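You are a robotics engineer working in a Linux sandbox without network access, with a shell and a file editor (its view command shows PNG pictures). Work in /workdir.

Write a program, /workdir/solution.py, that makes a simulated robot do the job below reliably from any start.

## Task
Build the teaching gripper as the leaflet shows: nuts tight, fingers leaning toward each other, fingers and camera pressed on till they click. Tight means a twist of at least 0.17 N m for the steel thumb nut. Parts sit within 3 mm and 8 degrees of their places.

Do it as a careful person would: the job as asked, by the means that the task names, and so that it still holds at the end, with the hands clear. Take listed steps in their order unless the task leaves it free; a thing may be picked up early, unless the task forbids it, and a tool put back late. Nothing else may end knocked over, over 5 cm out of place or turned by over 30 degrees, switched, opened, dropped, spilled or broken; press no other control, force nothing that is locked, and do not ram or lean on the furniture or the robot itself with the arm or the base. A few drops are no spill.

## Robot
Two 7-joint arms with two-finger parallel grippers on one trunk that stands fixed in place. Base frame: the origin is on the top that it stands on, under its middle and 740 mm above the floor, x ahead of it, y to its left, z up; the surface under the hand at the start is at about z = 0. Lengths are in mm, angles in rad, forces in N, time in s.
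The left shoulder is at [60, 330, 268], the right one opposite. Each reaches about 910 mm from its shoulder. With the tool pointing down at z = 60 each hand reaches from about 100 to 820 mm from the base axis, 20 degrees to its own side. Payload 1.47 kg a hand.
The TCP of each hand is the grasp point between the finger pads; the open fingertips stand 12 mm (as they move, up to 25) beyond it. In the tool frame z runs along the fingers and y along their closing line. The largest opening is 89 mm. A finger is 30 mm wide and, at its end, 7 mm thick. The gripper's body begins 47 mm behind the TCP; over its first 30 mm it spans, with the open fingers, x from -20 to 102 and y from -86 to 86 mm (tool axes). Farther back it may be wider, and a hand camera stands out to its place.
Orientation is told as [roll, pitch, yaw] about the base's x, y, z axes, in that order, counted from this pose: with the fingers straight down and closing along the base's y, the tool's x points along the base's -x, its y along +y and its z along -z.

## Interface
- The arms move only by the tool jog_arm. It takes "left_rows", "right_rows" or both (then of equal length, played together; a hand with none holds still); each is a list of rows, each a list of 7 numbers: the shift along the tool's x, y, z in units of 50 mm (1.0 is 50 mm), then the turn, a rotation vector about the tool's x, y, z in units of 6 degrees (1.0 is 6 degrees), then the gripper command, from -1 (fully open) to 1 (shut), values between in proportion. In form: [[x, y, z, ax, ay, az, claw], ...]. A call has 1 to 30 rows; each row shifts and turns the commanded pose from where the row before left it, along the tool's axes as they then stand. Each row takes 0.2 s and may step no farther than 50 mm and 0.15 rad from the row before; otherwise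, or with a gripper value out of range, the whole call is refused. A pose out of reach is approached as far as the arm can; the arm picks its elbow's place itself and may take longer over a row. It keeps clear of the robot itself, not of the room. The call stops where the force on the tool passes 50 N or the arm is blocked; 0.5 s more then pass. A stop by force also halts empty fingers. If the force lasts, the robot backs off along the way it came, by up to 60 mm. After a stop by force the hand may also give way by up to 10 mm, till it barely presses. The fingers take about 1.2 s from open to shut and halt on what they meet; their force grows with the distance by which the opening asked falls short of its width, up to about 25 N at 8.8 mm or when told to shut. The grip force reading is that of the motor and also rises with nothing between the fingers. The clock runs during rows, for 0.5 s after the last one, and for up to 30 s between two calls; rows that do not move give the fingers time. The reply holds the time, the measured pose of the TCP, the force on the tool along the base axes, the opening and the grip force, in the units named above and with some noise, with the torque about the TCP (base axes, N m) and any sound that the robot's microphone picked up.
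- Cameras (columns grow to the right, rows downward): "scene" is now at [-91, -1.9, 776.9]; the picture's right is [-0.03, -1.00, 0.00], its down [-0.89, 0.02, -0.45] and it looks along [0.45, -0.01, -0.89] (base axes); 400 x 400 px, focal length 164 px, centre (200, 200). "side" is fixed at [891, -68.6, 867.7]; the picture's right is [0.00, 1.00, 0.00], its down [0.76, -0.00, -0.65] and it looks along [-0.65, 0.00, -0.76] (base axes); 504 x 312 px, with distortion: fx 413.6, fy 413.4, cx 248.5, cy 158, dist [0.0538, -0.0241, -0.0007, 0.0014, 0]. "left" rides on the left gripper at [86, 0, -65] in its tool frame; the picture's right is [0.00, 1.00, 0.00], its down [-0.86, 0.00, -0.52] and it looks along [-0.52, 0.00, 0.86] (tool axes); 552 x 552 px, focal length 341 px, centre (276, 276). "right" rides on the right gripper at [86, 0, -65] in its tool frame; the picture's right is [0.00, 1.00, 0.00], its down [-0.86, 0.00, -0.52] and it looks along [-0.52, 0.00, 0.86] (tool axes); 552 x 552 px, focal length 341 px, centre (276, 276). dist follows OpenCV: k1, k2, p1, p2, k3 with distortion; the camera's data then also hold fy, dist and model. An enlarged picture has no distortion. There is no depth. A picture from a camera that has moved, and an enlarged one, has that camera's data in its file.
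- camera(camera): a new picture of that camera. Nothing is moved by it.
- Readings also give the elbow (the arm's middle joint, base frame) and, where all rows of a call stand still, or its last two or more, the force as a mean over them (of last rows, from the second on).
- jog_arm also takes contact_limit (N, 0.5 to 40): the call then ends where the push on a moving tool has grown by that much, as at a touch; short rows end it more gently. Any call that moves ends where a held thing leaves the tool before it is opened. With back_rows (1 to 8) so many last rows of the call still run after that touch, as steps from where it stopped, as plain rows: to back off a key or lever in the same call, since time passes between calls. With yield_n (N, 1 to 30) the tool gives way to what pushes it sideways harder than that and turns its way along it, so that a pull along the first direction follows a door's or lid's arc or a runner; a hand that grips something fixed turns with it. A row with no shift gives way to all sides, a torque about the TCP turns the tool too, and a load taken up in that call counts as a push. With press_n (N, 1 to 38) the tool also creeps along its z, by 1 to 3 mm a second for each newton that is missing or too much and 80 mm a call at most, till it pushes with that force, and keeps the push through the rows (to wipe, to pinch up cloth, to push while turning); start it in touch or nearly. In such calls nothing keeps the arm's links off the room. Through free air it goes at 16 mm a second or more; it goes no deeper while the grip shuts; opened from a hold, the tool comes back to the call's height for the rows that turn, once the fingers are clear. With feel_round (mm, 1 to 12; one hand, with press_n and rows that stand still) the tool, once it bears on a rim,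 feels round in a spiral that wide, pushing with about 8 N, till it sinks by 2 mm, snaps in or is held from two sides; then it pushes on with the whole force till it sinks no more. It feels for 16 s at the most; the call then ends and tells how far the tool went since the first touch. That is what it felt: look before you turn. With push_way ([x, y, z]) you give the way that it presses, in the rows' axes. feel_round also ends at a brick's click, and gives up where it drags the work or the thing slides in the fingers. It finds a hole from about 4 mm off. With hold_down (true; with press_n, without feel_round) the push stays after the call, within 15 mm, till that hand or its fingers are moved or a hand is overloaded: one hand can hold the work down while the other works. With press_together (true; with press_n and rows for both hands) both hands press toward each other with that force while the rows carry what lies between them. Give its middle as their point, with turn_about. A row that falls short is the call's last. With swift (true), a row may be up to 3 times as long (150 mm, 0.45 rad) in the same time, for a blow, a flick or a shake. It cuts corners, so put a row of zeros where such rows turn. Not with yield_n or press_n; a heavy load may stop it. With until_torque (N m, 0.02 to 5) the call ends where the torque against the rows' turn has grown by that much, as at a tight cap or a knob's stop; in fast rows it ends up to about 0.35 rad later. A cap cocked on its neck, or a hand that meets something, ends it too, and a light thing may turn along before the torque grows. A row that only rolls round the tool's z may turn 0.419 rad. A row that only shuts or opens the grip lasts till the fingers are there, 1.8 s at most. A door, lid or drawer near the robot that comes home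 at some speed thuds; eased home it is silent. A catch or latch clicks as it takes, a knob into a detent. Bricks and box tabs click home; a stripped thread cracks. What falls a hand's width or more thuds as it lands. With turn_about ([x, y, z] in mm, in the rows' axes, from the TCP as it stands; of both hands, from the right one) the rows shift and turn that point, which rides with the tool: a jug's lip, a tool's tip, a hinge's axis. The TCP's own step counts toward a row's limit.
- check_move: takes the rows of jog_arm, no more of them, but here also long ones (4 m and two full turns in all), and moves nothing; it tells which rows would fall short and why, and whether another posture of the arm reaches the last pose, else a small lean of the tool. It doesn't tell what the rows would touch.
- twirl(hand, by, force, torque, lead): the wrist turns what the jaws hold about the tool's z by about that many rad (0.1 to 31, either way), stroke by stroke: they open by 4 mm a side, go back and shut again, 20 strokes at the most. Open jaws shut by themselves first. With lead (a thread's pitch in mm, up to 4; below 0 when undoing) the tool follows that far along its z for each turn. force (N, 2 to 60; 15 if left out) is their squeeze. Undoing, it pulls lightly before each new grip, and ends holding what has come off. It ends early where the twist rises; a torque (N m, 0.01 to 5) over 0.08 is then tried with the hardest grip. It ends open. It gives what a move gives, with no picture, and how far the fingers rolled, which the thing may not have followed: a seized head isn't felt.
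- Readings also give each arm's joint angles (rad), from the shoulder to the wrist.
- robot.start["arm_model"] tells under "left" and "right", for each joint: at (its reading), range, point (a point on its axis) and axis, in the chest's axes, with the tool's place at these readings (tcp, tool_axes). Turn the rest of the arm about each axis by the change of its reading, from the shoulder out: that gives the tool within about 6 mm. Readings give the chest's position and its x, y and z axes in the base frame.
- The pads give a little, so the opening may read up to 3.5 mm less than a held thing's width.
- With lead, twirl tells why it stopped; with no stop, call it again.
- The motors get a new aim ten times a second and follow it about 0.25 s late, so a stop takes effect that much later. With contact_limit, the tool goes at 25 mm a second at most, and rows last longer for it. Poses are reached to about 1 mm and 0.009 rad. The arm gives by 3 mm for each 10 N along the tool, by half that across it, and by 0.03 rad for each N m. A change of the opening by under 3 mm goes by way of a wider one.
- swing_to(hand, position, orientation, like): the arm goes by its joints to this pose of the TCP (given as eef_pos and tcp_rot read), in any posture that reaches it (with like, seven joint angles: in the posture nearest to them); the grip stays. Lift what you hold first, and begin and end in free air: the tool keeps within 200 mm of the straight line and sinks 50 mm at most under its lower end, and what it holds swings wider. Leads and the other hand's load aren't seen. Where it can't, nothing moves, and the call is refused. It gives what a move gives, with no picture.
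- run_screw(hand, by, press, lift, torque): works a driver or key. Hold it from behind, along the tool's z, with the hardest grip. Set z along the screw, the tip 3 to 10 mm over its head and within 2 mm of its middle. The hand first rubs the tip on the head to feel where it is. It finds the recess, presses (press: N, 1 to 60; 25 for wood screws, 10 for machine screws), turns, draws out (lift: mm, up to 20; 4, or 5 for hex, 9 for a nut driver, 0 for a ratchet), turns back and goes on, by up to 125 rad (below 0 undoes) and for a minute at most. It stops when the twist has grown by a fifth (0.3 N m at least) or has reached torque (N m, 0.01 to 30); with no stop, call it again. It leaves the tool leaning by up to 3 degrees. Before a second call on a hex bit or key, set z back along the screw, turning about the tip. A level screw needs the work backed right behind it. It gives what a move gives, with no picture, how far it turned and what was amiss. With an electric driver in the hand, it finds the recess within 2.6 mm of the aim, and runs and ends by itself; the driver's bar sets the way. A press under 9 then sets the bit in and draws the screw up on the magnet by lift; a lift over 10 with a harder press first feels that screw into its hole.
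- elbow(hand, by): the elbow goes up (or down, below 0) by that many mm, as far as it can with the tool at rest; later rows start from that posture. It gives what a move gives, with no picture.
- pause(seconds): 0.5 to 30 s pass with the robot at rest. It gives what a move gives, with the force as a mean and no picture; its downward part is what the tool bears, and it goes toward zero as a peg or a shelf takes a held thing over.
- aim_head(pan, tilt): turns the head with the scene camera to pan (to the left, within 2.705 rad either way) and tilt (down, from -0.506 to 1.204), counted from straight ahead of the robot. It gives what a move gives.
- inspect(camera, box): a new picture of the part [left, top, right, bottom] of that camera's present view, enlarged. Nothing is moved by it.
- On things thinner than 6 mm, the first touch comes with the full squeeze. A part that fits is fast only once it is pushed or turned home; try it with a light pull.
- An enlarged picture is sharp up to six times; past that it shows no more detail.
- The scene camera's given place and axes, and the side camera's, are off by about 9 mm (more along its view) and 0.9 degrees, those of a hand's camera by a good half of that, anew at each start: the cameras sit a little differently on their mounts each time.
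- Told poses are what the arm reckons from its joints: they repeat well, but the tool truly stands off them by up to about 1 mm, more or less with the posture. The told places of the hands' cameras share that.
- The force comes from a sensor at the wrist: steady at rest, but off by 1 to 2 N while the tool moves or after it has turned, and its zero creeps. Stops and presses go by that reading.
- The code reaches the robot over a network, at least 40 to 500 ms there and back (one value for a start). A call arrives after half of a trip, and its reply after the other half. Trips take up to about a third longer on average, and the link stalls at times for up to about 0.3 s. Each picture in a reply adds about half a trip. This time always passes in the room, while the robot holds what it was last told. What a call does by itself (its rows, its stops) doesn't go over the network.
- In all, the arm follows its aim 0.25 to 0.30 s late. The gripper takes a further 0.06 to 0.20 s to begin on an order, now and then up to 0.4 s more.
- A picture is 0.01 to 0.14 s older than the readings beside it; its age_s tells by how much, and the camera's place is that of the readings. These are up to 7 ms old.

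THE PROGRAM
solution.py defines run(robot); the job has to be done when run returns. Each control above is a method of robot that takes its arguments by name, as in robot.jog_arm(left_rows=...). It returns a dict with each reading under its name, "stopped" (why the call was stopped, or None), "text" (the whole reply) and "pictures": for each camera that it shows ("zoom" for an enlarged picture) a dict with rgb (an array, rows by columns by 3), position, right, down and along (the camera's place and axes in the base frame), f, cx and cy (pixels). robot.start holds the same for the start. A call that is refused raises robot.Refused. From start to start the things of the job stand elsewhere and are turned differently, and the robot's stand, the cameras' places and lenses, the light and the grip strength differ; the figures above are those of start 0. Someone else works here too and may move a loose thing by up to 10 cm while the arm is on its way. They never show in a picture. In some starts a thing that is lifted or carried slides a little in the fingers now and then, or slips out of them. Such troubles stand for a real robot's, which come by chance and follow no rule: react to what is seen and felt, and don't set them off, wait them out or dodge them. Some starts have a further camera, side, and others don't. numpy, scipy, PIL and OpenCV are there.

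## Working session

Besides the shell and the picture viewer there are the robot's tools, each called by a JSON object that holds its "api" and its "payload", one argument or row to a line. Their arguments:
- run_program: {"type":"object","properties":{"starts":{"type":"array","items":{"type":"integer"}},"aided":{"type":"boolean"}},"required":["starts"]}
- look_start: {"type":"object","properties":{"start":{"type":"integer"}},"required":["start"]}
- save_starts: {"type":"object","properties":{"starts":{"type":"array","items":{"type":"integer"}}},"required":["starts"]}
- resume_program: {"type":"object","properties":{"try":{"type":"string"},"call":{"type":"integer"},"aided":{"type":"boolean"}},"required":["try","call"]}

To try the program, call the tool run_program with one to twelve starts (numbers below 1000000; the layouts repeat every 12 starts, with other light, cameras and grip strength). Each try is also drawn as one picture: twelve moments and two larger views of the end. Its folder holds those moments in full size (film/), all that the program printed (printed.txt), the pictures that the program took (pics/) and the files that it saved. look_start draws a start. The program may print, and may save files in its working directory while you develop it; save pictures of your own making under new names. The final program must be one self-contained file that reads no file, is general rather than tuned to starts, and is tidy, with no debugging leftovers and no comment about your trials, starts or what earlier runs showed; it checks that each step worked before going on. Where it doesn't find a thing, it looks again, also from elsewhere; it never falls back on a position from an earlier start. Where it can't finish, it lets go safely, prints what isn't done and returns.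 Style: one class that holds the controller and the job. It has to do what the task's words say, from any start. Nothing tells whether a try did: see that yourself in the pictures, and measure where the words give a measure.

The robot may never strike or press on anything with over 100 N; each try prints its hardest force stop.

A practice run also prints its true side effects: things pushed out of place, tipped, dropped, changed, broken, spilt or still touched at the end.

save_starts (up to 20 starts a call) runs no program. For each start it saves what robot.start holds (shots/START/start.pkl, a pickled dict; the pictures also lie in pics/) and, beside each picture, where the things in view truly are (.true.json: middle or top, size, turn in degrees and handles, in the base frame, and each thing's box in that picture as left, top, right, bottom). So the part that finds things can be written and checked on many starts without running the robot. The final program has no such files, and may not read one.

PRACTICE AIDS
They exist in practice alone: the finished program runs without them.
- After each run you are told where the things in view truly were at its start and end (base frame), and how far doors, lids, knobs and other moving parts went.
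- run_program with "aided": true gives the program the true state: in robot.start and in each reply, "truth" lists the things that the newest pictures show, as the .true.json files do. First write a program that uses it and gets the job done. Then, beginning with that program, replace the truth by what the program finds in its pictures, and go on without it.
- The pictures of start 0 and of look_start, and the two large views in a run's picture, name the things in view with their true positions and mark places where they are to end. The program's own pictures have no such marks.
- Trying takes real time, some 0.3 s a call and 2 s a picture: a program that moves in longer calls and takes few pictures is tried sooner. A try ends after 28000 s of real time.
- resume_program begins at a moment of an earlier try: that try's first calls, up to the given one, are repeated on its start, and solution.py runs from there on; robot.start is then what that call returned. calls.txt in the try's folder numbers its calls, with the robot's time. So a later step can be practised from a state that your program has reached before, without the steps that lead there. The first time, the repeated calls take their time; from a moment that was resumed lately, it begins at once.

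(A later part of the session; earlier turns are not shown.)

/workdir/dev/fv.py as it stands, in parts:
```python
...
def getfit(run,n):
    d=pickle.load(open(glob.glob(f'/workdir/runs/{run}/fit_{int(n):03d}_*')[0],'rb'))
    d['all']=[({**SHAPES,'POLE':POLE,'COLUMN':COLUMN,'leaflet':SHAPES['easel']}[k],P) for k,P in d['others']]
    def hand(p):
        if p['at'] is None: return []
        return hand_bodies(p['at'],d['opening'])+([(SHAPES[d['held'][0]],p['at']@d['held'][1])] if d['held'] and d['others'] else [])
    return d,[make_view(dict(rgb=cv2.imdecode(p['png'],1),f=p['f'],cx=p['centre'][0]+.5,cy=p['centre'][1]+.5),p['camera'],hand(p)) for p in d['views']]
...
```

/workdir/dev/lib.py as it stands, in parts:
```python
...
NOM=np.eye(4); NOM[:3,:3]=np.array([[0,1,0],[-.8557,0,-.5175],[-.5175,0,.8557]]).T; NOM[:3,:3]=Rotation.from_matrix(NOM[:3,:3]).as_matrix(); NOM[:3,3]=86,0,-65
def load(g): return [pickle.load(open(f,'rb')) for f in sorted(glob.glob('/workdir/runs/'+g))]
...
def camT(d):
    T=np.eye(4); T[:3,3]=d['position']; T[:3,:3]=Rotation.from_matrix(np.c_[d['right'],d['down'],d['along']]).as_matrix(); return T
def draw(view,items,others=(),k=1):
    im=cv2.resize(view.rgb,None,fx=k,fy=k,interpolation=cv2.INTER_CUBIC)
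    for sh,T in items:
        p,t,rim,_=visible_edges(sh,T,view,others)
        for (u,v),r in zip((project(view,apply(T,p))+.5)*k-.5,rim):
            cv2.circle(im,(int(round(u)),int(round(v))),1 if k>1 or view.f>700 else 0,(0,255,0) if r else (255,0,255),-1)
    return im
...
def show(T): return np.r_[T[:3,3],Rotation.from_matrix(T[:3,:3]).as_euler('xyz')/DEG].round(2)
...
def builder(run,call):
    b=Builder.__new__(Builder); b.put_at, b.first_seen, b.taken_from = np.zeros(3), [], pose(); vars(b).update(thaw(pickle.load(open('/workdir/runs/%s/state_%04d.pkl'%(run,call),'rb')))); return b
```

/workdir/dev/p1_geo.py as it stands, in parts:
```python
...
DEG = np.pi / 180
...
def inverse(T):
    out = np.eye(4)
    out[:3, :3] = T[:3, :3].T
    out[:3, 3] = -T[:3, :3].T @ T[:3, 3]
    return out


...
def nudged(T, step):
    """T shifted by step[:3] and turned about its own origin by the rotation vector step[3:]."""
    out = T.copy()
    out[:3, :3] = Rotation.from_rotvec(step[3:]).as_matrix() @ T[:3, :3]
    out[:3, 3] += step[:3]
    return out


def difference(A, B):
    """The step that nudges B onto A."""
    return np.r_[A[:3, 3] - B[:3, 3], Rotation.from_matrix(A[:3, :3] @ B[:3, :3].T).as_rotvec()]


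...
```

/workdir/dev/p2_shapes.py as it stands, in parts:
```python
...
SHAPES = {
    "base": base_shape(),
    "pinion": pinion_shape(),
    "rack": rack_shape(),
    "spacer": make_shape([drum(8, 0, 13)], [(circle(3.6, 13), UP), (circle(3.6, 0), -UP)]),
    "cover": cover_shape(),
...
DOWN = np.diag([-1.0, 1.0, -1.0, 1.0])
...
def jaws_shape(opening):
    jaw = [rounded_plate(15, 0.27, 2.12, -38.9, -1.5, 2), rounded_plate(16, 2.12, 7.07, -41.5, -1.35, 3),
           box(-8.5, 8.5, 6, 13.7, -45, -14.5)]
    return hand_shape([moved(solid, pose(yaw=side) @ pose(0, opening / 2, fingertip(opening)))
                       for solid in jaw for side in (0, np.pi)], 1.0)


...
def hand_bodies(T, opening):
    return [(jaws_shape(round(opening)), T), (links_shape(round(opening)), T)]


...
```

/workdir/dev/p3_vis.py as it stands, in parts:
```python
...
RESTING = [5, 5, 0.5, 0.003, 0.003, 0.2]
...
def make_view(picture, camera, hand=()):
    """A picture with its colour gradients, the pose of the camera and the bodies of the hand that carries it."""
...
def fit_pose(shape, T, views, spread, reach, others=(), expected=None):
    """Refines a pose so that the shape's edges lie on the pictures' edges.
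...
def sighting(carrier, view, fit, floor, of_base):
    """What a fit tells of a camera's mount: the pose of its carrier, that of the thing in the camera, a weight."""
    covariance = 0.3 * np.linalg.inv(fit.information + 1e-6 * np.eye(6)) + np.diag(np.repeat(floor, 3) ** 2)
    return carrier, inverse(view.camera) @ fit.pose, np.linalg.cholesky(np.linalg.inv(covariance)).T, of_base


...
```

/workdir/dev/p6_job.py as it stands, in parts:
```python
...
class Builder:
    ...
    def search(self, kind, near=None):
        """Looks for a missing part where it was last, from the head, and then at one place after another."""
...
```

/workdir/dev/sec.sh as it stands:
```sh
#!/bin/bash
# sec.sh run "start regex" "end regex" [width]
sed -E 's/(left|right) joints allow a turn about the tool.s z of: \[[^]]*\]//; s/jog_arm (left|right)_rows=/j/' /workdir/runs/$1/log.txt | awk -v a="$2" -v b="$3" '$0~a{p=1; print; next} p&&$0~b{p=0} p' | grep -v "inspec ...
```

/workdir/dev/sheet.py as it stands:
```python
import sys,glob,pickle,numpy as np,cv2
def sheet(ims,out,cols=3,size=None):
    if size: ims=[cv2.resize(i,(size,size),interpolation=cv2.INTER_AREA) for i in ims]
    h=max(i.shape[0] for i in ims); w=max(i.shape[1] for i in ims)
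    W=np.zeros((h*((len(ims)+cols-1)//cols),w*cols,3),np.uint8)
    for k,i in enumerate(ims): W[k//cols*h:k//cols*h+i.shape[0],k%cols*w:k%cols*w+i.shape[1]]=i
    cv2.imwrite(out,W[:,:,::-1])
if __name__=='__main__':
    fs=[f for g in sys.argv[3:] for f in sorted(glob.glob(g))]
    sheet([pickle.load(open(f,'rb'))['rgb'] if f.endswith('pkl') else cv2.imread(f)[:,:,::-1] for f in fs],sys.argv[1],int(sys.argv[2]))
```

```bash
cd /workdir/dev; ./sec.sh 017_start46 ">prepare" ">do_step rack 1" 210 | grep -v "^#[0-9]* j\|elbow\|LOOSE" | head -50; sed -n '/^def sighting/,/^# ---/p' p3_vis.py
```

```text
>prepare
#8 aim_head pan=0.0 tilt=1.1 t28 [170.2, -709.7, 330.5] [  -0.1    0.2 -130. ] F[0.1, -0.6, -0.1] M[0.13, 0.09, 0.04] op 88.9 gf 0.1 
>find_base
<find_base (view, Fit([324.5 11.7 35.4 0.0 0.0 -0.2] sc 0.78 seen 1.00 n 1288)) 
>find_leaflet view
<find_leaflet Fit([454.0 98.1 -1.0 -0.0 0.4 -1.4] sc 0.75 seen 1.00 n 597) 
>calibrate
FIT1 calibrate other Fit([269.1 30.7 191.3 0.2 21.0 160.4] sc 0.79 seen 0.64 n 334) moved [-0.31 -0.25  0.09] [ 0.07 -0.    0.13]
FIT2 calibrate other Fit([329.5 0.5 207.6 -0.2 -0.2 -110.1] sc 0.80 seen 0.64 n 334) moved [ 0.26 -0.26  0.14] [0.01 0.11 0.11]
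FIT3 calibrate other Fit([382.1 -18.6 198.5 0.1 20.8 -20.0] sc 0.77 seen 0.64 n 334) moved [0.29 0.25 0.09] [-0.05  0.    0.14]
<calibrate (view, view, view) 
>find_leaflet view
<find_leaflet Fit([460.4 87.1 6.2 -0.0 0.2 -1.1] sc 0.73 seen 1.00 n 597) 
>survey
<review None cpu 3
<review None cpu 3
<review None cpu 3
<survey None cpu 17
>calibrate
FIT4 calibrate other Fit([271.9 -8.8 193.1 0.0 21.1 -159.8] sc 0.70 seen 0.75 n 380) moved [ 0.18  0.3  -1.61] [-0.02  0.   -0.03]
FIT5 calibrate other Fit([328.7 2.6 203.4 0.0 0.4 109.9] sc 0.70 seen 0.72 n 372) moved [ 0.2   0.37 -1.6 ] [-0.01  0.02 -0.03]
FIT6 calibrate other Fit([384.6 17.1 191.9 0.5 21.1 20.3] sc 0.63 seen 0.75 n 382) moved [-0.24 -0.35 -1.6 ] [ 0.05  0.02 -0.03]
<calibrate (view, view, view) 
<review None cpu 7
<prepare True cpu 38
>do_step pinion
>bring pinion 0
>fetch pinion 0
>plan (pinion, [161.0 141.0 -0.1 -0.0 -0.0 1.7]) pinion {left,right}
<plan (Plan(3.4 left g[-1.8 0.0 28.3 0.0 -15.0 0.0] w39 pick[162.1 139.6 28.2 -0.0 -15.0 130.3] place[332.0 -1.7 73.0 0.1 -14.9 154.3]), True) cpu 7
>face (pinion, [161.0 141.0 -0.1 -0.0 -0.0 1.7]) 220.79 [162.1 139.6 28.2 -0.0 -15.0 130.3]
<face True 
>plan (pinion, [158.8 140.5 -0.1 -0.0 0.0 27.1]) pinion (left)
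<plan (Plan(3.4 left g[-1.8 0.0 28.3 0.0 -15.0 0.0] w39 pick[160.0 139.1 28.2 0.0 -15.0 130.0] place[332.0 -1.7 73.0 0.1 -14.9 154.3]), True) cpu 4
>pick (pinion, [158.8 140.5 -0.1 -0.0 0.0 27.1]) Plan(3.4 left g[-1.8 0.0 28.3 0.0 -15.0 0.0] w39 pick[160.0 139.1 28.2 0.0 -15.0 130.0] place[332.0 -1.7 73.0 0.1 -14.9 154.3]) view
truth [('pinion', [161.0, 143.0, 6.0], -114.0, 0)]
FIT7 pick pinion Fit([160.1 141.5 0.1 -0.0 0.1 27.3] sc 0.79 seen 1.00 n 475) moved [1.25 0.96 0.15] [-0.05  0.06  0.12]
FIT8 pick pinion Fit([158.9 140.5 -0.1 -0.0 0.0 27.4] sc 0.44 seen 1.00 n 1002) moved [ 0.05  0.01 -0.06] [-0.    0.    0.26]
<pick True 
<fetch Plan(3.4 left g[-1.8 0.0 28.3 0.0 -15.0 0.0] w39 pick[160.0 139.1 28.2 0.0 -15.0 130.0] place[332.0 -1.7 73.0 0.1 -14.9 154.3]) cpu 14
>place pinion Plan(3.4 left g[-1.8 0.0 28.3 0.0 -15.0 0.0] w39 pick[160.0 139.1 28.2 0.0 -15.0 130.0] place[332.0 -1.7 73.0 0.1 -14.9 154.3])
>measure_seat pinion
truth [('pinion', [330.0, -1.0, 82.0], -90.0, 3)]
FIT9 measure_seat base Fit([331.2 -0.4 44.8 -0.2 0.0 0.0] sc 0.76 seen 0.26 n 312) moved [0.87 0.56 0.02] [-0.03  0.03 -0.02]
<measure_seat [331.2 -0.4 44.8 -0.2 0.0 0.0] 
>measure_held
truth [('pinion', [330.0, -1.0, 82.0], -90.0, 3)]
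FIT10 held_fit pinion Fit([1.0 -0.0 -31.5 -3.2 -0.6 -102.8] sc 0.84 seen 0.94 n 415) moved [-0.69 -0.03 -3.48] [0.09 2.87 0.05]
>settle [333.7 -1.6 91.7 0.1 -17.8 154.3]
>insert pinion [333.7 -1.6 76.2 0.1 -17.8 154.3]
def sighting(carrier, view, fit, floor, of_base):
    """What a fit tells of a camera's mount: the pose of its carrier, that of the thing in the camera, a weight."""
    covariance = 0.3 * np.linalg.inv(fit.information + 1e-6 * np.eye(6)) + np.diag(np.repeat(floor, 3) ** 2)
    return carrier, inverse(view.camera) @ fit.pose, np.linalg.cholesky(np.linalg.inv(covariance)).T, of_base


def fit_mount(sightings, mount, mount_spread, base, base_spread):
    """The camera's mount and the base's pose that agree best with sightings of the base and of the jaws."""
    def misfit(x):
        errors = [weight @ difference(carrier @ nudged(mount, x[:6]) @ seen, nudged(base, x[6:]) if of_base else carrier)
                  for carrier, seen, weight, of_base in sightings]
        return np.concatenate([x / spread] + errors)

    spread = np.r_[np.repeat(mount_spread, 3), base_spread]
    x = least_squares(misfit, np.zeros(12), x_scale=np.repeat([1, 0.01, 1, 0.01], 3), loss="soft_l1", f_scale=2).x
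    return nudged(mount, x[:6]), nudged(base, x[6:])


def covered(view, bodies, margin):
    """The pixels in which the bodies hide the table, or which show it at a slant or outside the work area."""
    side = len(view.rgb)
    ticks = (np.arange(side // 4) + 0.5) * side / (side // 4) - 0.5
    ground = on_level(view, np.stack(np.meshgrid(ticks, ticks), -1).reshape(-1, 2), 0.0)
    mask = ((ground[:, :2] < WORK_AREA[0]) | (ground[:, :2] > WORK_AREA[1])).any(1)
    mask |= unit(view.camera[:3, 3] - ground)[:, 2] < STEEP
    mask[~mask] = hidden(ground[~mask], view.camera[:3, 3], bodies, margin)
    return cv2.resize(mask.reshape(side // 4, -1).astype(np.float32), (side, side)) > 0.3


def has_colour(kind, rgb, table):
    """Which of these colours could be the part's, given the table's colour."""
    red, green, blue = np.moveaxis(np.log((rgb + 5.0) / (table + 5.0)), -1, 0)
    colour, (low, high) = np.stack([green, red - green, blue - green], -1), np.transpose(PARTS[kind].colour)
    return ((colour > low) & (colour < high)).all(-1)


def colour_fits(kind, T, view, table, others):
    """Whether the picture has the part's colour where this pose puts it."""
    shape = SHAPES[kind]
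    points = apply(T, shape.skin[::len(shape.skin) // 100])
    pixels = project(view, points[~hidden(points, view.camera[:3, 3], others + [(shape, T)], -0.7)])
    pixels = pixels[((pixels > 0) & (pixels < len(view.rgb) - 1)).all(1)]
    return len(pixels) >= 8 and bool(has_colour(kind, np.median(sample(view.rgb, pixels), axis=0), table))


def share_hidden(body, eye, others):
    shape, T = body
    return hidden(apply(T, shape.skin[::4]), eye, others, 0.0).mean()


def in_line(first, second, eye):
    """Whether one of two bodies mostly covers the other, as seen from the eye."""
    return any(hidden(eye + 3 * (apply(T, shape.skin[::4]) - eye), eye, [other], 0.5).mean() > 0.45
               for (shape, T), other in ((first, second), (second, first)))


def evidence(fit):
    return (fit.score - 0.42) * np.sqrt(fit.count)


def find_parts(view, stances, known):
    """The parts that stand on the table beside the known bodies, as pairs of kind and fit.

    stances gives, for each kind sought, the poses about the origin in which it may stand.
    """
    known = [*known, *view.hand]
    mask = covered(view, known, 1.5)
    if mask.all():
        return []
    maps, table = edge_maps(view, mask), np.median(view.rgb[~mask], axis=0)
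    busy = maps[:, BORDER:-BORDER, BORDER:-BORDER].max(0) > 190
    cell = int(np.clip(view.f * min(0.14, 48 / view.camera[2, 3]), 40, 140))
    candidates = []
    for top, left in itertools.product(range(0, len(busy), cell), repeat=2):
        if busy[top:top + cell, left:left + cell].sum() < 25:
            continue
        for kind, poses in stances.items():
            poses = poses.copy()
            middles = poses[:, :3, :3] @ SHAPES[kind].middle + poses[:, :3, 3]
            poses[:, :3, 3] += on_level(view, [[left + cell / 2, top + cell / 2]], middles[:, 2:]) - middles
            scores, poses = match(kind, view, maps, poses, 0.6 * cell)
            candidates += [(scores[i], kind, poses[i]) for i in np.argsort(-scores)[:3] if scores[i] > 0.5]
    fits, tried = [], []
    for score, kind, T in sorted(candidates, key=lambda candidate: -candidate[0]):
        middle = apply(T, SHAPES[kind].middle)
        rivals = [best for best, other, at in tried if other == kind and np.linalg.norm(at - middle) < 15]
        if len(rivals) < 4 and score > max(rivals, default=0) - 0.08 and colour_fits(kind, T, view, table, known):
            tried.append((score, kind, middle))
            fits.append((kind, fit_pose(SHAPES[kind], T, [view], RESTING, 2.5, known)))
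    found = []
    for kind, fit in sorted(fits, key=lambda pair: -evidence(pair[1])):
        body = SHAPES[kind], fit.pose
        if (convincing(kind, fit) and not sinks_into(body, known)
                and not any(in_line(body, (SHAPES[other], rival.pose), view.camera[:3, 3]) for other, rival in found)):
            found.append((kind, fit))
    return found


def convincing(kind, fit):
    return fit.score > PARTS[kind].score and fit.seen > 0.65


def unexplained(view, bodies, mask):
    """The view's edge maps without the masked pixels and the edges of the known bodies."""
    maps = edge_maps(view, mask)
    marks = np.zeros_like(maps)
    for body in bodies:
        points, tangents, _, _ = visible_edges(*body, view, [other for other in bodies if other is not body])
        pixels, normals = edge_lines(view, body[1], points, tangents)
        u, v = np.rint(pixels).astype(int).T + BORDER
        for beside in (-1, 0, 1):
            marks[np.rint(np.arctan2(normals[:, 1], normals[:, 0]) * 8 / np.pi + beside).astype(int) % 8, v, u] = 1
    marks = np.array([cv2.dilate(layer, np.ones((5, 5))) for layer in marks])
    return np.where(marks, np.minimum(maps, NEUTRAL), maps)


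@functools.lru_cache(maxsize=None)
def tumbles(kind):
    """Poses of a part that is turned every way about its middle at the origin."""
    part, centred = PARTS[kind], pose(*-SHAPES[kind].middle)
    heights = np.linspace(1, 0.55 if kind == "cover" else -1, 150 if kind == "cover" else 450)
    turns = [pose(yaw=a) @ centred for a in np.arange(0, part.symmetry + 1e-3, (4 if kind == "cover" else 10) * DEG)]
    return np.vstack([pose(yaw=2.4 * i, pitch=np.arccos(z)) @ turns for i, z in enumerate(heights)])


def find_tumbled(kind, views, furniture, things, around):
    """The likeliest fits of a part that lies any way up, on or against the known bodies, near a point."""
    shape, radius, bodies = SHAPES[kind], radius_of(SHAPES[kind]), furniture + things
    scale = np.clip(55 / radius, 0.4, 1.4)
    smalls = [shrunk(view, scale / pixels_per_mm(view, around)) for view in views]
    cells = np.mgrid[-160:161:5, -160:161:5, 5:100:5].reshape(3, -1).T + [*around[:2], 0]
    maps, tables, signs = [], [], []
    for small in smalls:
        mask = covered(small, [*furniture, *small.hand], 2)
        maps.append(unexplained(small, things, mask))
        tables.append(np.median(small.rgb[~covered(small, [*bodies, *small.hand], 2)], axis=0))
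        coloured = cv2.dilate(np.uint8(has_colour(kind, small.rgb, tables[-1])), np.ones((5, 5)))
        busy = np.float32(coloured * (maps[-1][:, BORDER:-BORDER, BORDER:-BORDER].max(0) > 170))
        density = cv2.GaussianBlur(busy, (0, 0), 0.5 * radius * scale)
        shown = ~hidden(cells, small.camera[:3, 3], things, -2)
        signs.append(shown * sample(density, project(small, cells).reshape(65, -1, 2)).ravel() + 0.05)
    votes, fits = np.prod(signs, axis=0), []
    for _ in range(6):
        cell, first = cells[votes.argmax()], np.argmax([sign[votes.argmax()] for sign in signs])
        votes[np.linalg.norm((cells - cell) * [1, 1, 0.4], axis=1) < 0.8 * radius + 8] = 0
        scores, poses = match(kind, smalls[first], maps[first], pose(*cell) @ tumbles(kind), (0.6 * radius + 6) * scale)
        rays = unit(poses[:, :3, :3] @ shape.middle + poses[:, :3, 3] - views[first].camera[:3, 3])
        poses = [pose(*depth * rays[i]) @ poses[i] for i in np.argsort(-scores)[:40] for depth in range(-36, 37, 3)]
        scores = sum(match(kind, small, layers, poses, 2)[0] for small, layers in zip(smalls, maps)).reshape(40, -1)
        tries = [fit_pose(shape, poses[25 * i + scores[i].argmax()], views, TUMBLED, 1.5 + 1.5 / scale, bodies)
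                 for i in np.argsort(-scores.max(1))[:6]]
        fits.append(max(tries, key=lambda fit: evidence(fit) - 9 * sinks_into((shape, fit.pose), bodies)))
    found = []
    for fit in sorted(fits, key=evidence, reverse=True):
        if (fit.score > PARTS[kind].score - 0.08 and fit.seen > 0.4
                and not sinks_into((shape, fit.pose), bodies)
                and not any(in_line((shape, fit.pose), (shape, other.pose), views[0].camera[:3, 3]) for other in found)
                and sum(colour_fits(kind, fit.pose, *both, bodies) for both in zip(views, tables)) > 1):
            found.append(fit)
    return found


def any_way_up(kind, T, views, bodies):
    """The best fit among a pose and its quarter turns about the part's own axes."""
    shape, fits = SHAPES[kind], []
    for turn in Rotation.create_group("O").as_matrix():
        about = pose(*shape.skin.mean(0) - turn @ shape.skin.mean(0))
        about[:3, :3] = turn
        fits.append(fit_pose(shape, T @ about, views, TUMBLED, 3, bodies))
    return max(fits, key=evidence)
```

```bash
cd /workdir/dev; cat > st.py <<'EOF'
import sys,glob,re,numpy as np
np.set_printoptions(precision=2,suppress=True,linewidth=200)
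for d in sorted(glob.glob('/workdir/runs/'+sys.argv[1]),key=lambda d:int(d.split('start')[1])):
    hand=None; S={'left':[],'right':[]}; cal=[]; prev=None
    for l in open(d+'/log.txt'):
        l=l.strip()
        m=re.search(r'(left|right)_rows',l)
        if m: hand=m[1]
        if l.startswith('FIT'):
            sc=float(re.search(r'sc (\S+)',l)[1]); mv=[float(x) for x in re.findall(r'-?\d+\.\d*(?:e.\d+)?',l.split('moved')[1])]
            w=l.split()[1]
            if w=='calibrate': cal.append(mv[2])
            if w=='pick':
                if prev is None: prev=(sc,np.hypot(*mv[:2]))
                else: S[hand].append((prev[1],sc/prev[0],prev[0])); prev=None
            else: prev=None
    print(d.split('/')[-1],'jawz',np.array(cal[::3]),*[f"{h} {np.median(S[h],0) if S[h] else ''}" for h in ('right','left')])
EOF
python st.py '01[1247]*'; ./sec.sh 017_start46 "<survey" ">do_step" 200 | grep "^#"; ls ../runs/017_start46/pics | head -30 | tr '\n' ' '
```

```text
011_start12 jawz [-0.3  -0.76] right [0.42 1.   0.77] left [0.32 0.97 0.91]
012_start13 jawz [0.08 0.92] right [0.68 1.06 0.59] left [0.37 0.97 0.85]
011_start14 jawz [-0.59  0.16] right [0.44 1.   0.68] left [0.51 0.94 0.94]
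011_start15 jawz [-0.02 -0.32] right [0.6  1.02 0.64] left [0.48 0.98 0.84]
012_start15 jawz [ 0.15 -0.14] right [0.57 1.03 0.63] left [0.32 0.99 0.86]
011_start16 jawz [-0.52 -0.12] right [0.47 1.05 0.73] left [0.4  0.96 0.92]
014_start17 jawz [-0.08 -0.  ] right [0.37 0.91 0.82] left [0.5  0.98 0.93]
012_start17 jawz [0.7  0.77] right [0.58 0.96 0.92] left [0.38 0.98 0.95]
011_start19 jawz [-0.49  0.17] right [0.31 1.01 0.85] left [0.33 0.98 0.88]
012_start19 jawz [-0.55 -0.13] right [0.37 0.99 0.81] left [0.44 0.99 0.94]
014_start19 jawz [-0.55 -0.42] right [0.4  0.97 0.86] left [0.37 1.   0.81]
011_start20 jawz [ 0.7  -0.71] right [0.41 1.   0.66] left [0.47 0.96 0.94]
012_start21 jawz [ 0.82 -0.24] right [0.54 1.02 0.62] left [0.26 0.99 0.86]
011_start22 jawz [0.18 0.05] right [0.61 0.99 0.78] left [0.42 0.99 0.86]
011_start23 jawz [1.21 0.22] right [0.57 1.   0.72] left [0.59 0.96 0.85]
014_start24 jawz [-0.4  -0.15] right  left [0.18 0.89 0.75]
014_start26 jawz [0.56 0.83] right [0.3  0.98 0.74] left [0.27 0.96 0.91]
014_start28 jawz [-0.28  0.7 ] right  left [0.52 0.88 0.79]
#34 j30 t105 [465.3, 345.6, 272.0] [-13.9   1.  169.1] F[-0.3, -0.4, 0.3] M[0.01, -0.02, 0.03] op 88.9 gf 0.0 
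#35 j30 t111 [271.1, -9.4, 193.9] [  -0.1   21.  -159.8] F[-0.6, -0.44, -0.04] M[0.0, -0.11, 0.05] op 88.9 gf 0.1 
#36 j1 t112 [271.1, -9.4, 193.9] [  -0.1   21.1 -159.8] F[-0.53, -0.42, 0.02] M[0.01, -0.11, 0.05] op 88.9 gf 0.0 
#37 elbow by=20.357846879299473 t114 [271.7, -9.1, 194.7] [   0.    21.1 -159.8] F[-0.5, -0.1, 0.0] M[-0.04, -0.09, 0.02] op 88.9 gf 0.0 
#40 j30 t122 [328.6, 2.2, 205.0] [  0.    0.4 109.9] F[-0.39, -0.18, -0.09] M[0.0, -0.07, 0.02] op 88.9 gf 0.0 
#41 j5 t124 [328.5, 2.2, 205.0] [  0.    0.4 109.9] F[-0.45, 0.02, 0.0] M[-0.01, -0.08, 0.02] op 88.9 gf 0.1 
#44 j30 t132 [384.9, 17.4, 193.5] [ 0.3 21.1 20.3] F[-0.19, 0.04, -0.36] M[0.0, -0.04, 0.0] op 88.9 gf 0.1 
#45 j5 t133 [384.8, 17.4, 193.5] [ 0.4 21.1 20.3] F[-0.05, -0.01, -0.32] M[-0.01, -0.01, 0.0] op 88.9 gf 0.0 
000_left.json 000_left.png 000_right.json 000_right.png 000_scene.json 000_scene.png 000_side.json 000_side.png 012_scene.json 012_scene.png 013_zoom.json 013_zoom.png 020_right.json 020_right.png 025_right.json 025_right.png 030_right.json 030_right.png 035_zoom.json 035_zoom.png 036_zoom.json 036_zoom.png 038_zoom.json 038_zoom.png 039_zoom.json 039_zoom.png 041_zoom.json 041_zoom.png 042_zoom.json 042_zoom.png Traceback (most recent call last):
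  File "/workdir/dev/st.py", line 15, in <module>
    else: S[hand].append((prev[1],sc/prev[0],prev[0])); prev=None
                                  ~~^~~~~~~~
ZeroDivisionError: float division by zero
```

```bash
cd /workdir/dev; sed -i 's|sc/prev\[0\]|sc/max(prev[0],.01)|' st.py; python st.py '017*'; ls ../runs/017_start46/pics | grep left.png | head -5; cat ../runs/017_start46/pics/$(ls ../runs/017_start46/pics | grep left.json | sed -n 2p); cat > t.py <<'EOF'
from lib import *
b=builder('017_start46',46)
F=load('017_start46/fit_00[456]_*')
ims=[]
for d in F:
    v=d['views'][0]
    rgb=cv2.imdecode(v['png'],1)
    view=make_view(dict(rgb=rgb,f=v['f'],cx=v['centre'][0]+.5,cy=v['centre'][1]+.5),d['T']@b.mounts['left'],hand_bodies(d['T'],88.9))
    print(view.centre,v['centre'],v['f'])
    fit=fit_pose(SHAPES['base'],b.bases['left'],[view],[10,10,10,.03,.03,.05],3)
    print(show(fit.pose),fit.score,fit.count)
    ims.append(draw(view,[(SHAPES['base'],b.bases['left'])],k=2)[100:800])
print(show(b.bases['left']),show(b.bases['right']))
print(show(inverse(DOWN@NOM)@b.mounts['left']),show(inverse(DOWN@NOM)@b.mounts['right']))
cv2.imwrite('/workdir/pics/a.png',cv2.resize(np.vstack(ims),None,fx=.8,fy=.8,interpolation=cv2.INTER_AREA)[...,::-1])
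EOF
python t.py; sed -n '/^def make_view/,/^def project/p;/^def best_fit/,/^def /p' p3_vis.py
```

```text
017_start40 jawz [-0.31  0.88] right [0.47 1.   0.74] left [0.29 0.97 0.85]
017_start41 jawz [-0.16  1.37] right [0.38 0.99 0.88] left [0.26 0.96 0.82]
017_start42 jawz [ 0.05 -0.  ] right [0.53 0.98 0.82] left [0.28 0.95 0.84]
017_start43 jawz [-0.28 -0.07] right [0.44 1.   0.78] left [0.26 0.96 0.84]
017_start44 jawz [0.05 0.44] right [0.85 0.97 0.83] left [0.31 0.94 0.85]
017_start45 jawz [0.35 0.37] right [0.58 0.96 0.91] left [0.21 0.98 0.83]
017_start46 jawz [ 0.09 -1.61] right  left [2.08 0.68 0.76]
017_start47 jawz [0.54 0.03] right [0.36 1.   0.93] left [0.15 0.95 0.84]
017_start48 jawz [0.25 0.51] right [0.44 1.01 0.76] left [0.17 0.97 0.88]
017_start49 jawz [ 1.03 -0.32] right [0.89 0.96 0.9 ] left [0.42 0.98 0.82]
017_start50 jawz [0.27 0.65] right [0.38 1.01 0.7 ] left [0.32 0.94 0.86]
017_start51 jawz [-0.47  0.71] right [0.45 0.99 0.93] left [0.23 0.99 0.81]
000_left.png
051_left.png
056_left.png
061_left.png
068_left.png
{"position": [324.9, 9.2, 286.6], "right": [0.3443, -0.9388, -0.0013], "down": [-0.9243, -0.3392, 0.175], "along": [-0.1647, -0.0591, -0.9845], "f": 340.8, "cx": 276.0, "cy": 276.0, "age_s": 0.137}[275.5 275.5] [275.5 275.5] 340.8
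[330.1   -0.78  44.86  -0.24   0.21   0.06] 0.8105843266847275 1113.1999999999998
[275.5 275.5] [275.5 275.5] 340.8
[330.32  -1.49  44.72  -0.33  -0.24   0.06] 0.797617251127712 1137.6000000000001
[275.5 275.5] [275.5 275.5] 340.8
[330.57  -0.64  44.71  -0.22   0.     0.08] 0.8131339998878919 1105.4
[330.33  -0.93  44.74  -0.14  -0.     0.07] [329.74  -0.14  44.51  -0.03  -0.07   0.13]
[-0.37 -1.08  0.27  0.08  0.27  0.2 ] [-2.03 -0.19  5.12 -0.2   0.37  0.4 ]
def make_view(picture, camera, hand=()):
    """A picture with its colour gradients, the pose of the camera and the bodies of the hand that carries it."""
    rgb = np.asarray(picture["rgb"], np.uint8)
    smooth = cv2.GaussianBlur(rgb.astype(np.float32), (0, 0), 0.8) @ COLOUR_AXES.T
    gain = 160 / (cv2.blur(cv2.blur(smooth[..., 0], (51, 51)), (51, 51))[..., None] + 30)
    slopes = [cv2.Scharr(smooth, cv2.CV_32F, i, 1 - i) / 32 * gain for i in (1, 0)]
    return View(rgb, slopes, camera, picture["f"], np.array([picture["cx"], picture["cy"]]) - 0.5, hand)


def project(view, points):
def best_fit(kind, view, poses, reach, spread):
    """The best fit of a shape that lies, in one of the poses, within reach pixels of where that pose has it."""
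    scores, found = match(kind, view, edge_maps(view), poses, reach)
    first = 2 + 1.5 / pixels_per_mm(view, found[0][:3, 3])
    fits = [fit_pose(SHAPES[kind], found[i], [view], spread, first) for i in np.argsort(-scores)[:3]]
    return max(fits, key=lambda fit: fit.score)


def shrunk(view, zoom):
```

View /workdir/pics/a.png

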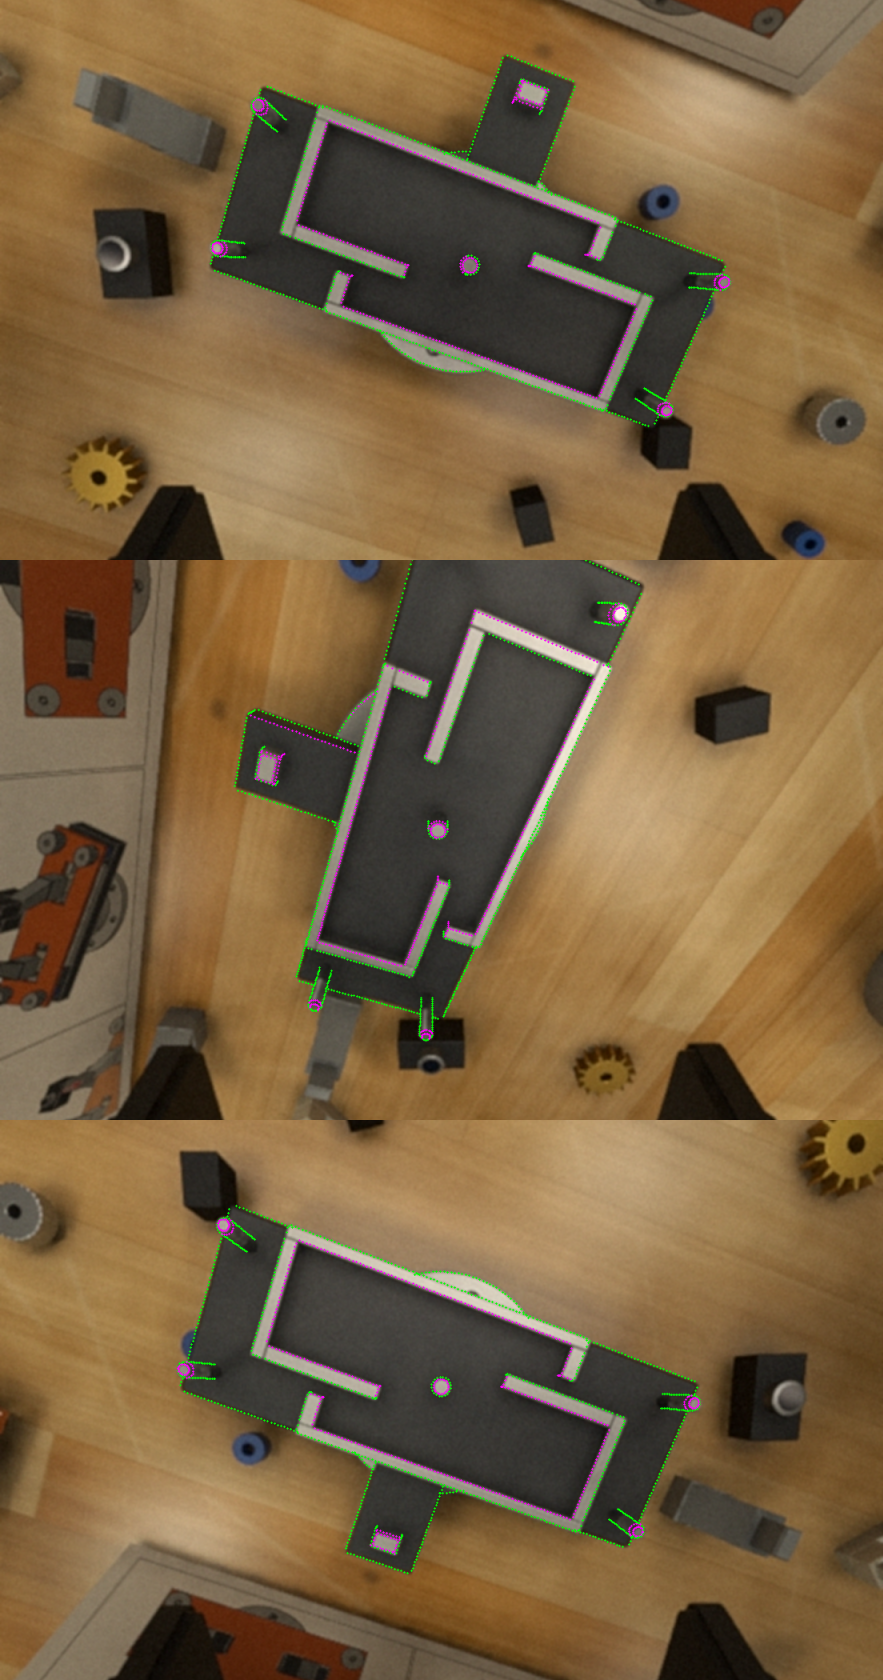

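```bash
cd /workdir/dev; grep -n -B4 "camera camera=left" ../runs/017_start46/log.txt | sed -n 19,42p | sed -E 's/^[0-9]+[-:] *//' | cut -c1-150; cat > t.py <<'EOF'
from lib import *
import json
def cp(n): return camT(json.load(open('/workdir/runs/017_start46/pics/'+n)))
fs=sorted(os.path.basename(f) for f in glob.glob('/workdir/runs/017_start46/pics/*left.json'))
for f in fs[:8]:
    print(f,show(cp(f)@inverse(DOWN@NOM)),json.load(open('/workdir/runs/017_start46/pics/'+f))['age_s'])
EOF
python t.py; V=1 python fv.py 017_start46 8 13 26; head -30 fv.py
```

```text
#51 camera camera=left 
--
>face (rack, [337.3 244.5 0.1 0.1 0.0 -37.3]) 252.34 [337.3 244.4 35.5 -0.1 -0.0 142.7]
>travel [337.4 283.7 191.4 0.0 5.0 172.7]
#75 jog_arm left_rows=24 t220 [336.6, 283.3, 191.2] [ -0.2   5.  172.8] F[-0.3, -0.07, 0.16] M[-0.02, -0.07, 0.01] op 47.2 gf 0.2 
<face True 
#76 camera camera=left 
--
>face (rack, [269.4 310.4 0.0 -0.0 0.0 39.2]) 252.34 [272.4 306.7 37.8 0.0 -15.0 129.2]
>travel [262.9 335.6 189.5 0.0 -8.0 -170.8]
#119 jog_arm left_rows=27 t328 [262.2, 334.7, 190.8] [  -0.3   -8.1 -170.6] F[-0.15, 0.06, -0.26] M[0.04, 0.0, -0.01] op 24.1 gf 0.0 
<face True 
#120 camera camera=left 
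--
>face (spacer, [279.8 298.6 25.0 0.0 0.0 0.0]) 290 unlike=()
>travel [319.5 277.0 233.9 0.0 -8.0 150.0]
#133 jog_arm left_rows=15 t357 [319.5, 277.6, 233.6] [ -0.1  -8.1 150.2] F[0.0, -0.61, -0.1] M[0.06, 0.0, -0.01] op 24.1 gf 0.0 
<face True 
#134 camera camera=left 
--
>face (rack, [273.7 303.4 0.0 -0.0 0.0 38.3]) 252.34 [276.7 299.7 37.8 0.0 -15.0 128.3]
>travel [267.6 328.7 189.5 0.0 -8.0 -171.7]
#136 jog_arm left_rows=16 t367 [268.1, 328.8, 189.3] [  -0.1   -7.8 -172. ] F[-0.15, -0.47, -0.13] M[0.06, -0.03, -0.01] op 24.1 gf 0.0 
<face True 
000_left.json [462.18  16.38 301.71  -0.17   0.19  -0.09] 0.118
051_left.json [ 271.48  -10.27  195.01   -0.08   21.09 -159.89] 0.137
056_left.json [327.99   1.05 205.34   0.02   0.31 109.85] 0.12
061_left.json [383.92  15.98 193.77   0.4   21.13  20.24] 0.106
068_left.json [169.16 131.85 147.66   0.04  -8.09 130.24] 0.134
098_left.json [336.49 282.48 191.61  -0.21   5.03 172.78] 0.106
148_left.json [ 261.76  333.64  190.9    -0.41   -8.12 -170.65] 0.131
164_left.json [319.5  276.43 233.66  -0.12  -8.16 150.19] 0.109
"""fv.py run n1 n2 ... : overlay of logged fits (RAW=1: no overlay, G=gamma)"""
from lib import *
def getfit(run,n):
    d=pickle.load(open(glob.glob(f'/workdir/runs/{run}/fit_{int(n):03d}_*')[0],'rb'))
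    d['all']=[({**SHAPES,'POLE':POLE,'COLUMN':COLUMN,'leaflet':SHAPES['easel']}[k],P) for k,P in d['others']]
    def hand(p):
        if p['at'] is None: return []
        return hand_bodies(p['at'],d['opening'])+([(SHAPES[d['held'][0]],p['at']@d['held'][1])] if d['held'] and d['others'] else [])
    return d,[make_view(dict(rgb=cv2.imdecode(p['png'],1),f=p['f'],cx=p['centre'][0]+.5,cy=p['centre'][1]+.5),p['camera'],hand(p)) for p in d['views']]
def gam(v): return v._replace(rgb=np.uint8(255*(v.rgb/255)**float(os.environ.get('G',1))))
if __name__=='__main__':
    ims=[]; run=None
    for a in sys.argv[1:]:
        if '_' in a: run=a; continue
        d,vs=getfit(run,a)
        for v in vs[:int(os.environ.get('V',9))]:
            im=draw(gam(v),[] if 'RAW' in os.environ else [(SHAPES[d['kind']],d['fit'])],d['all'])
            cv2.putText(im,f'{run.split("start")[1]}:{a} {d["kind"]}',(5,25),0,.9,(255,255,0),2); ims.append(im)
    sheet(ims,'/workdir/pics/a.png',min(int(os.environ.get('C',4)),len(ims)),int(os.environ.get('S',340)))
```

```bash
cd /workdir/dev; cat > t.py <<'EOF'
from fv import *
for n in (8,9,13,26,27,28,30):
    d,vs=getfit('017_start46',n)
    for v,p in zip(vs,d['views']):
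        f=fit_pose(SHAPES[d['kind']],d['fit'],[v],RESTING,4,d['all']); f=fit_pose(SHAPES[d['kind']],f.pose,[v],RESTING,3,d['all'])
        g=fit_pose(SHAPES[d['kind']],f.pose,[v],[9,9,9,.03,.03,.1],2,d['all'])
        print(n,d['kind'],'hand',show(p['at']).round(),'f',round(v.f),'|',show(f.pose)[[0,1,2,5]],'%.2f'%f.score,'| free',show(g.pose),'%.2f'%g.score)
EOF
python t.py; grep -n "truth" ../runs/017_start46/log.txt | grep "rack" | sed -n '1p;12p;14p;16p' | cut -c1-200; cat ../runs/017_start46/pics/$(ls ../runs/017_start46/pics | grep zoom.json | sed -n 8p)
```

```text
8 pinion hand [169. 129.  82.  -0. -15. 130.] f 990 | [160.11 141.42   0.11  27.27] 0.79 | free [160.09 141.38   0.12  -0.14   0.39  27.37] 0.79
8 pinion hand [169. 133. 148.   0.  -8. 130.] f 341 | [158.79 140.57  -0.26  27.13] 0.66 | free [158.53 140.83  -0.94  -0.22   0.11  27.15] 0.66
9 base hand [332.  -1. 108.  -0. -15. 154.] f 729 | [330.79  -0.03  44.32   0.08] 0.77 | free [330.69  -0.13  44.16  -0.65   0.33   0.38] 0.77
13 rack hand [338. 240.  90.   0.   0. 142.] f 595 | [338.42 242.32   0.06 -37.61] 0.71 | free [338.57 242.14   0.38  -0.36  -0.1  -37.51] 0.72
13 rack hand [337. 283. 191.  -0.   5. 173.] f 341 | [338.08 240.3    0.06 -37.76] 0.56 | free [337.84 240.25  -0.24  -0.54   0.25 -37.71] 0.56
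26 rack hand [281. 294.  92.   0. -15. 129.] f 677 | [269.48 310.94   0.11  39.37] 0.76 | free [269.41 310.93   0.03  -0.11   0.35  39.33] 0.76
26 rack hand [ 262.  335.  191.   -0.   -8. -171.] f 341 | [269.8  308.8    0.05  38.81] 0.60 | free [269.41 308.64  -0.7   -0.09   0.44  38.76] 0.60
27 rack hand [ 254.  324.  163.    0.   -8. -180.] f 836 | [274.74 302.9    1.07  38.27] 0.70 | free [274.53 302.83   0.64  -0.49   0.51  38.21] 0.70
27 rack hand [243. 282. 157.   0. -20.  90.] f 836 | [272.   302.69   0.61  38.08] 0.75 | free [271.96 303.34  -0.41   0.04   0.28  38.27] 0.80
27 rack hand [241. 366. 158.   0. -20. -90.] f 836 | [276.34 303.86   1.62  38.21] 0.76 | free [276.37 303.83   1.62  -0.77   0.12  38.26] 0.76
28 rack hand [ 254.  324.  162.    0.   -8. -180.] f 836 | [274.44 303.     0.82  38.28] 0.70 | free [274.25 302.94   0.45  -0.51   0.5   38.22] 0.70
28 rack hand [240. 366. 158.   0. -20. -90.] f 836 | [276.38 303.89   1.51  38.27] 0.76 | free [276.4  303.89   1.53  -0.72   0.09  38.31] 0.76
28 rack hand [242. 282. 157.   0. -20.  90.] f 836 | [271.77 302.67   0.53  38.16] 0.76 | free [271.72 303.27  -0.43   0.11   0.37  38.35] 0.79
30 rack hand [254. 324. 163.  -0.  -8. 180.] f 840 | [274.81 302.64   0.97  38.24] 0.70 | free [274.65 302.58   0.63  -0.6    0.44  38.19] 0.71
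30 rack hand [240. 366. 157.  -0. -20. -90.] f 836 | [276.47 303.89   1.57  38.32] 0.77 | free [276.47 303.93   1.6   -0.68   0.1   38.31] 0.77
30 rack hand [243. 282. 158.   0. -20.  90.] f 836 | [271.89 302.32   0.61  38.11] 0.74 | free [271.82 303.03  -0.58   0.03   0.4   38.31] 0.79
170:               truth [('rack', [350.0, 280.0, 20.0], -128.0, 0)]
368:               truth [('rack', [241.0, 327.0, 20.0], -52.0, 0)]
415:               truth [('rack', [241.0, 327.0, 20.0], -52.0, 0)]
428:               truth [('rack', [241.0, 327.0, 20.0], -52.0, 0)]
{"position": [232.9, 50.8, 122.4], "right": [-0.7667, -0.642, -0.004], "down": [-0.4479, 0.5304, 0.7198], "along": [-0.4599, 0.5538, -0.6942], "f": 990.0, "cx": 276.0, "cy": 290.5, "age_s": 0.13}
```

```bash
cd /workdir/dev; cat > t.py <<'EOF'
from fv import *
import json
b=builder('017_start46',46)
M=b.mounts['left']
S=[]
for n in (4,5,6):
    d,vs=getfit('017_start46',n)
    v=vs[0]._replace(camera=d['T']@M,hand=hand_bodies(d['T'],88.9))
    f=fit_pose(SHAPES['base'],b.bases['left'],[v],[10,10,10,.03,.03,.05],3)
    S.append(('base',)+sighting(d['T'],v,f,[.2,.0015],True))
    j=fit_pose(jaws_shape(88.9),d['T'],[v._replace(hand=v.hand[1:])],[3,3,3,.003,.003,.003],4)
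    print('jaws',show(inverse(d['T'])@j.pose),j.score)
for n in (8,9,13,26,27):
    d,vs=getfit('017_start46',n)
    for v,p in zip(vs,d['views']):
        f=fit_pose(SHAPES[d['kind']],d['fit'],[v],RESTING,4,d['all']); f=fit_pose(SHAPES[d['kind']],f.pose,[v],RESTING,3,d['all'])
        g=fit_pose(SHAPES[d['kind']],f.pose,[v],[9,9,9,.03,.03,.1],2,d['all'])
        S.append((n if n!=9 else 'base',)+sighting(p['at'],v,g,[.2,.0015],True))
        print(n,'mount used',show(inverse(M)@inverse(p['at'])@v.camera))
def solve(S):
    keys=list(dict.fromkeys(s[0] for s in S)); P={k:next(s[1]@M@s[2] for s in S if s[0]==k) for k in keys}
    def res(x,raw=False):
        e=[(np.eye(6) if raw else s[3])@difference(s[1]@nudged(M,x[:6])@s[2],nudged(P[s[0]],x[6+6*keys.index(s[0]):][:6])) for s in S]
        return e if raw else np.concatenate([x[:6]/np.repeat([6,.02],3)]+e)
    x=least_squares(res,np.zeros(6+6*len(keys)),x_scale=np.tile(np.repeat([1,.01],3),1+len(keys))).x
    print('mount change',x[:3],x[3:6]/DEG)
    for s,e in zip(S,res(x,True)): print('  ',s[0],e[:3].round(1),(e[3:]/DEG).round(1))
solve([s for s in S if s[0]!='base']); solve(S)
EOF
python t.py
```

```text
jaws [ 0.02  0.03 -0.02 -0.01 -0.01  0.  ] 0.7291365643779105
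jaws [-0.01 -0.07 -0.02 -0.01 -0.   -0.01] 0.7217807680365671
jaws [-0.05  0.   -0.03  0.03  0.01  0.01] 0.6570465191036855
8 mount used [ 0. -0. -0.  0.  0.  0.]
8 mount used [-0. -0.  0.  0.  0.  0.]
9 mount used [ 0. -0.  0.  0.  0.  0.]
13 mount used [-0.  0.  0.  0.  0.  0.]
13 mount used [ 0. -0.  0.  0.  0.  0.]
26 mount used [0. 0. 0. 0. 0. 0.]
26 mount used [-0. -0.  0.  0.  0.  0.]
27 mount used [ 0.  0. -0.  0.  0.  0.]
27 mount used [-0.  0.  0.  0.  0.  0.]
27 mount used [ 0.  0. -0.  0.  0.  0.]
mount change [ 0.359  1.187 -1.813] [-0.655  0.244 -0.361]
   8 [0.2 0.4 0.1] [-0.  0.  0.]
   8 [-0.5 -0.1 -1. ] [ 0.1 -0.3 -0.1]
   13 [0.1 0.2 0. ] [-0.  -0.1  0. ]
   13 [-0.6 -0.1 -1.1] [ 0.3  0.6 -0.1]
   26 [ 0.   0.4 -0.2] [-0.1 -0.   0.1]
   26 [-0.9 -0.7 -1.2] [ 0.4  0.5 -0.5]
   27 [0.5 0.8 0.1] [ 0.2 -0.1  0. ]
   27 [-0.6 -0.4 -0.6] [-0.1 -0.2 -0. ]
   27 [ 0.1 -0.3  0.7] [-0.1  0.2 -0. ]
mount change [ 0.163 -0.504 -0.254] [-0.408  0.015  0.827]
   base [-0.7  0.6  0.3] [ 0.   0.3 -0. ]
   base [ 0.5 -0.6  0.2] [-0.  -0.6 -0.1]
   base [ 0.2 -0.9  0.1] [-0.1  0.  -0. ]
   8 [0.4 0.3 0.1] [-0.  0.  0.]
   8 [-0.7  0.  -1. ] [-0.  -0.2 -0.1]
   base [-0.   0.8 -0.3] [0.1 0.1 0.1]
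   13 [-0.2  0.8 -0.2] [ 0.1 -0.1 -0. ]
   13 [-0.4 -0.6 -1.1] [ 0.2  0.5 -0.2]
   26 [-0.3  0.5 -0.2] [-0.  -0.   0.1]
   26 [-0.5 -0.7 -1.2] [ 0.1  0.6 -0.4]
   27 [ 0.2  0.3 -0. ] [0.2 0.1 0. ]
   27 [-1.2 -0.1 -0.5] [ 0.2 -0.4 -0. ]
   27 [1.1 0.  0.7] [-0.3  0.3 -0. ]
```

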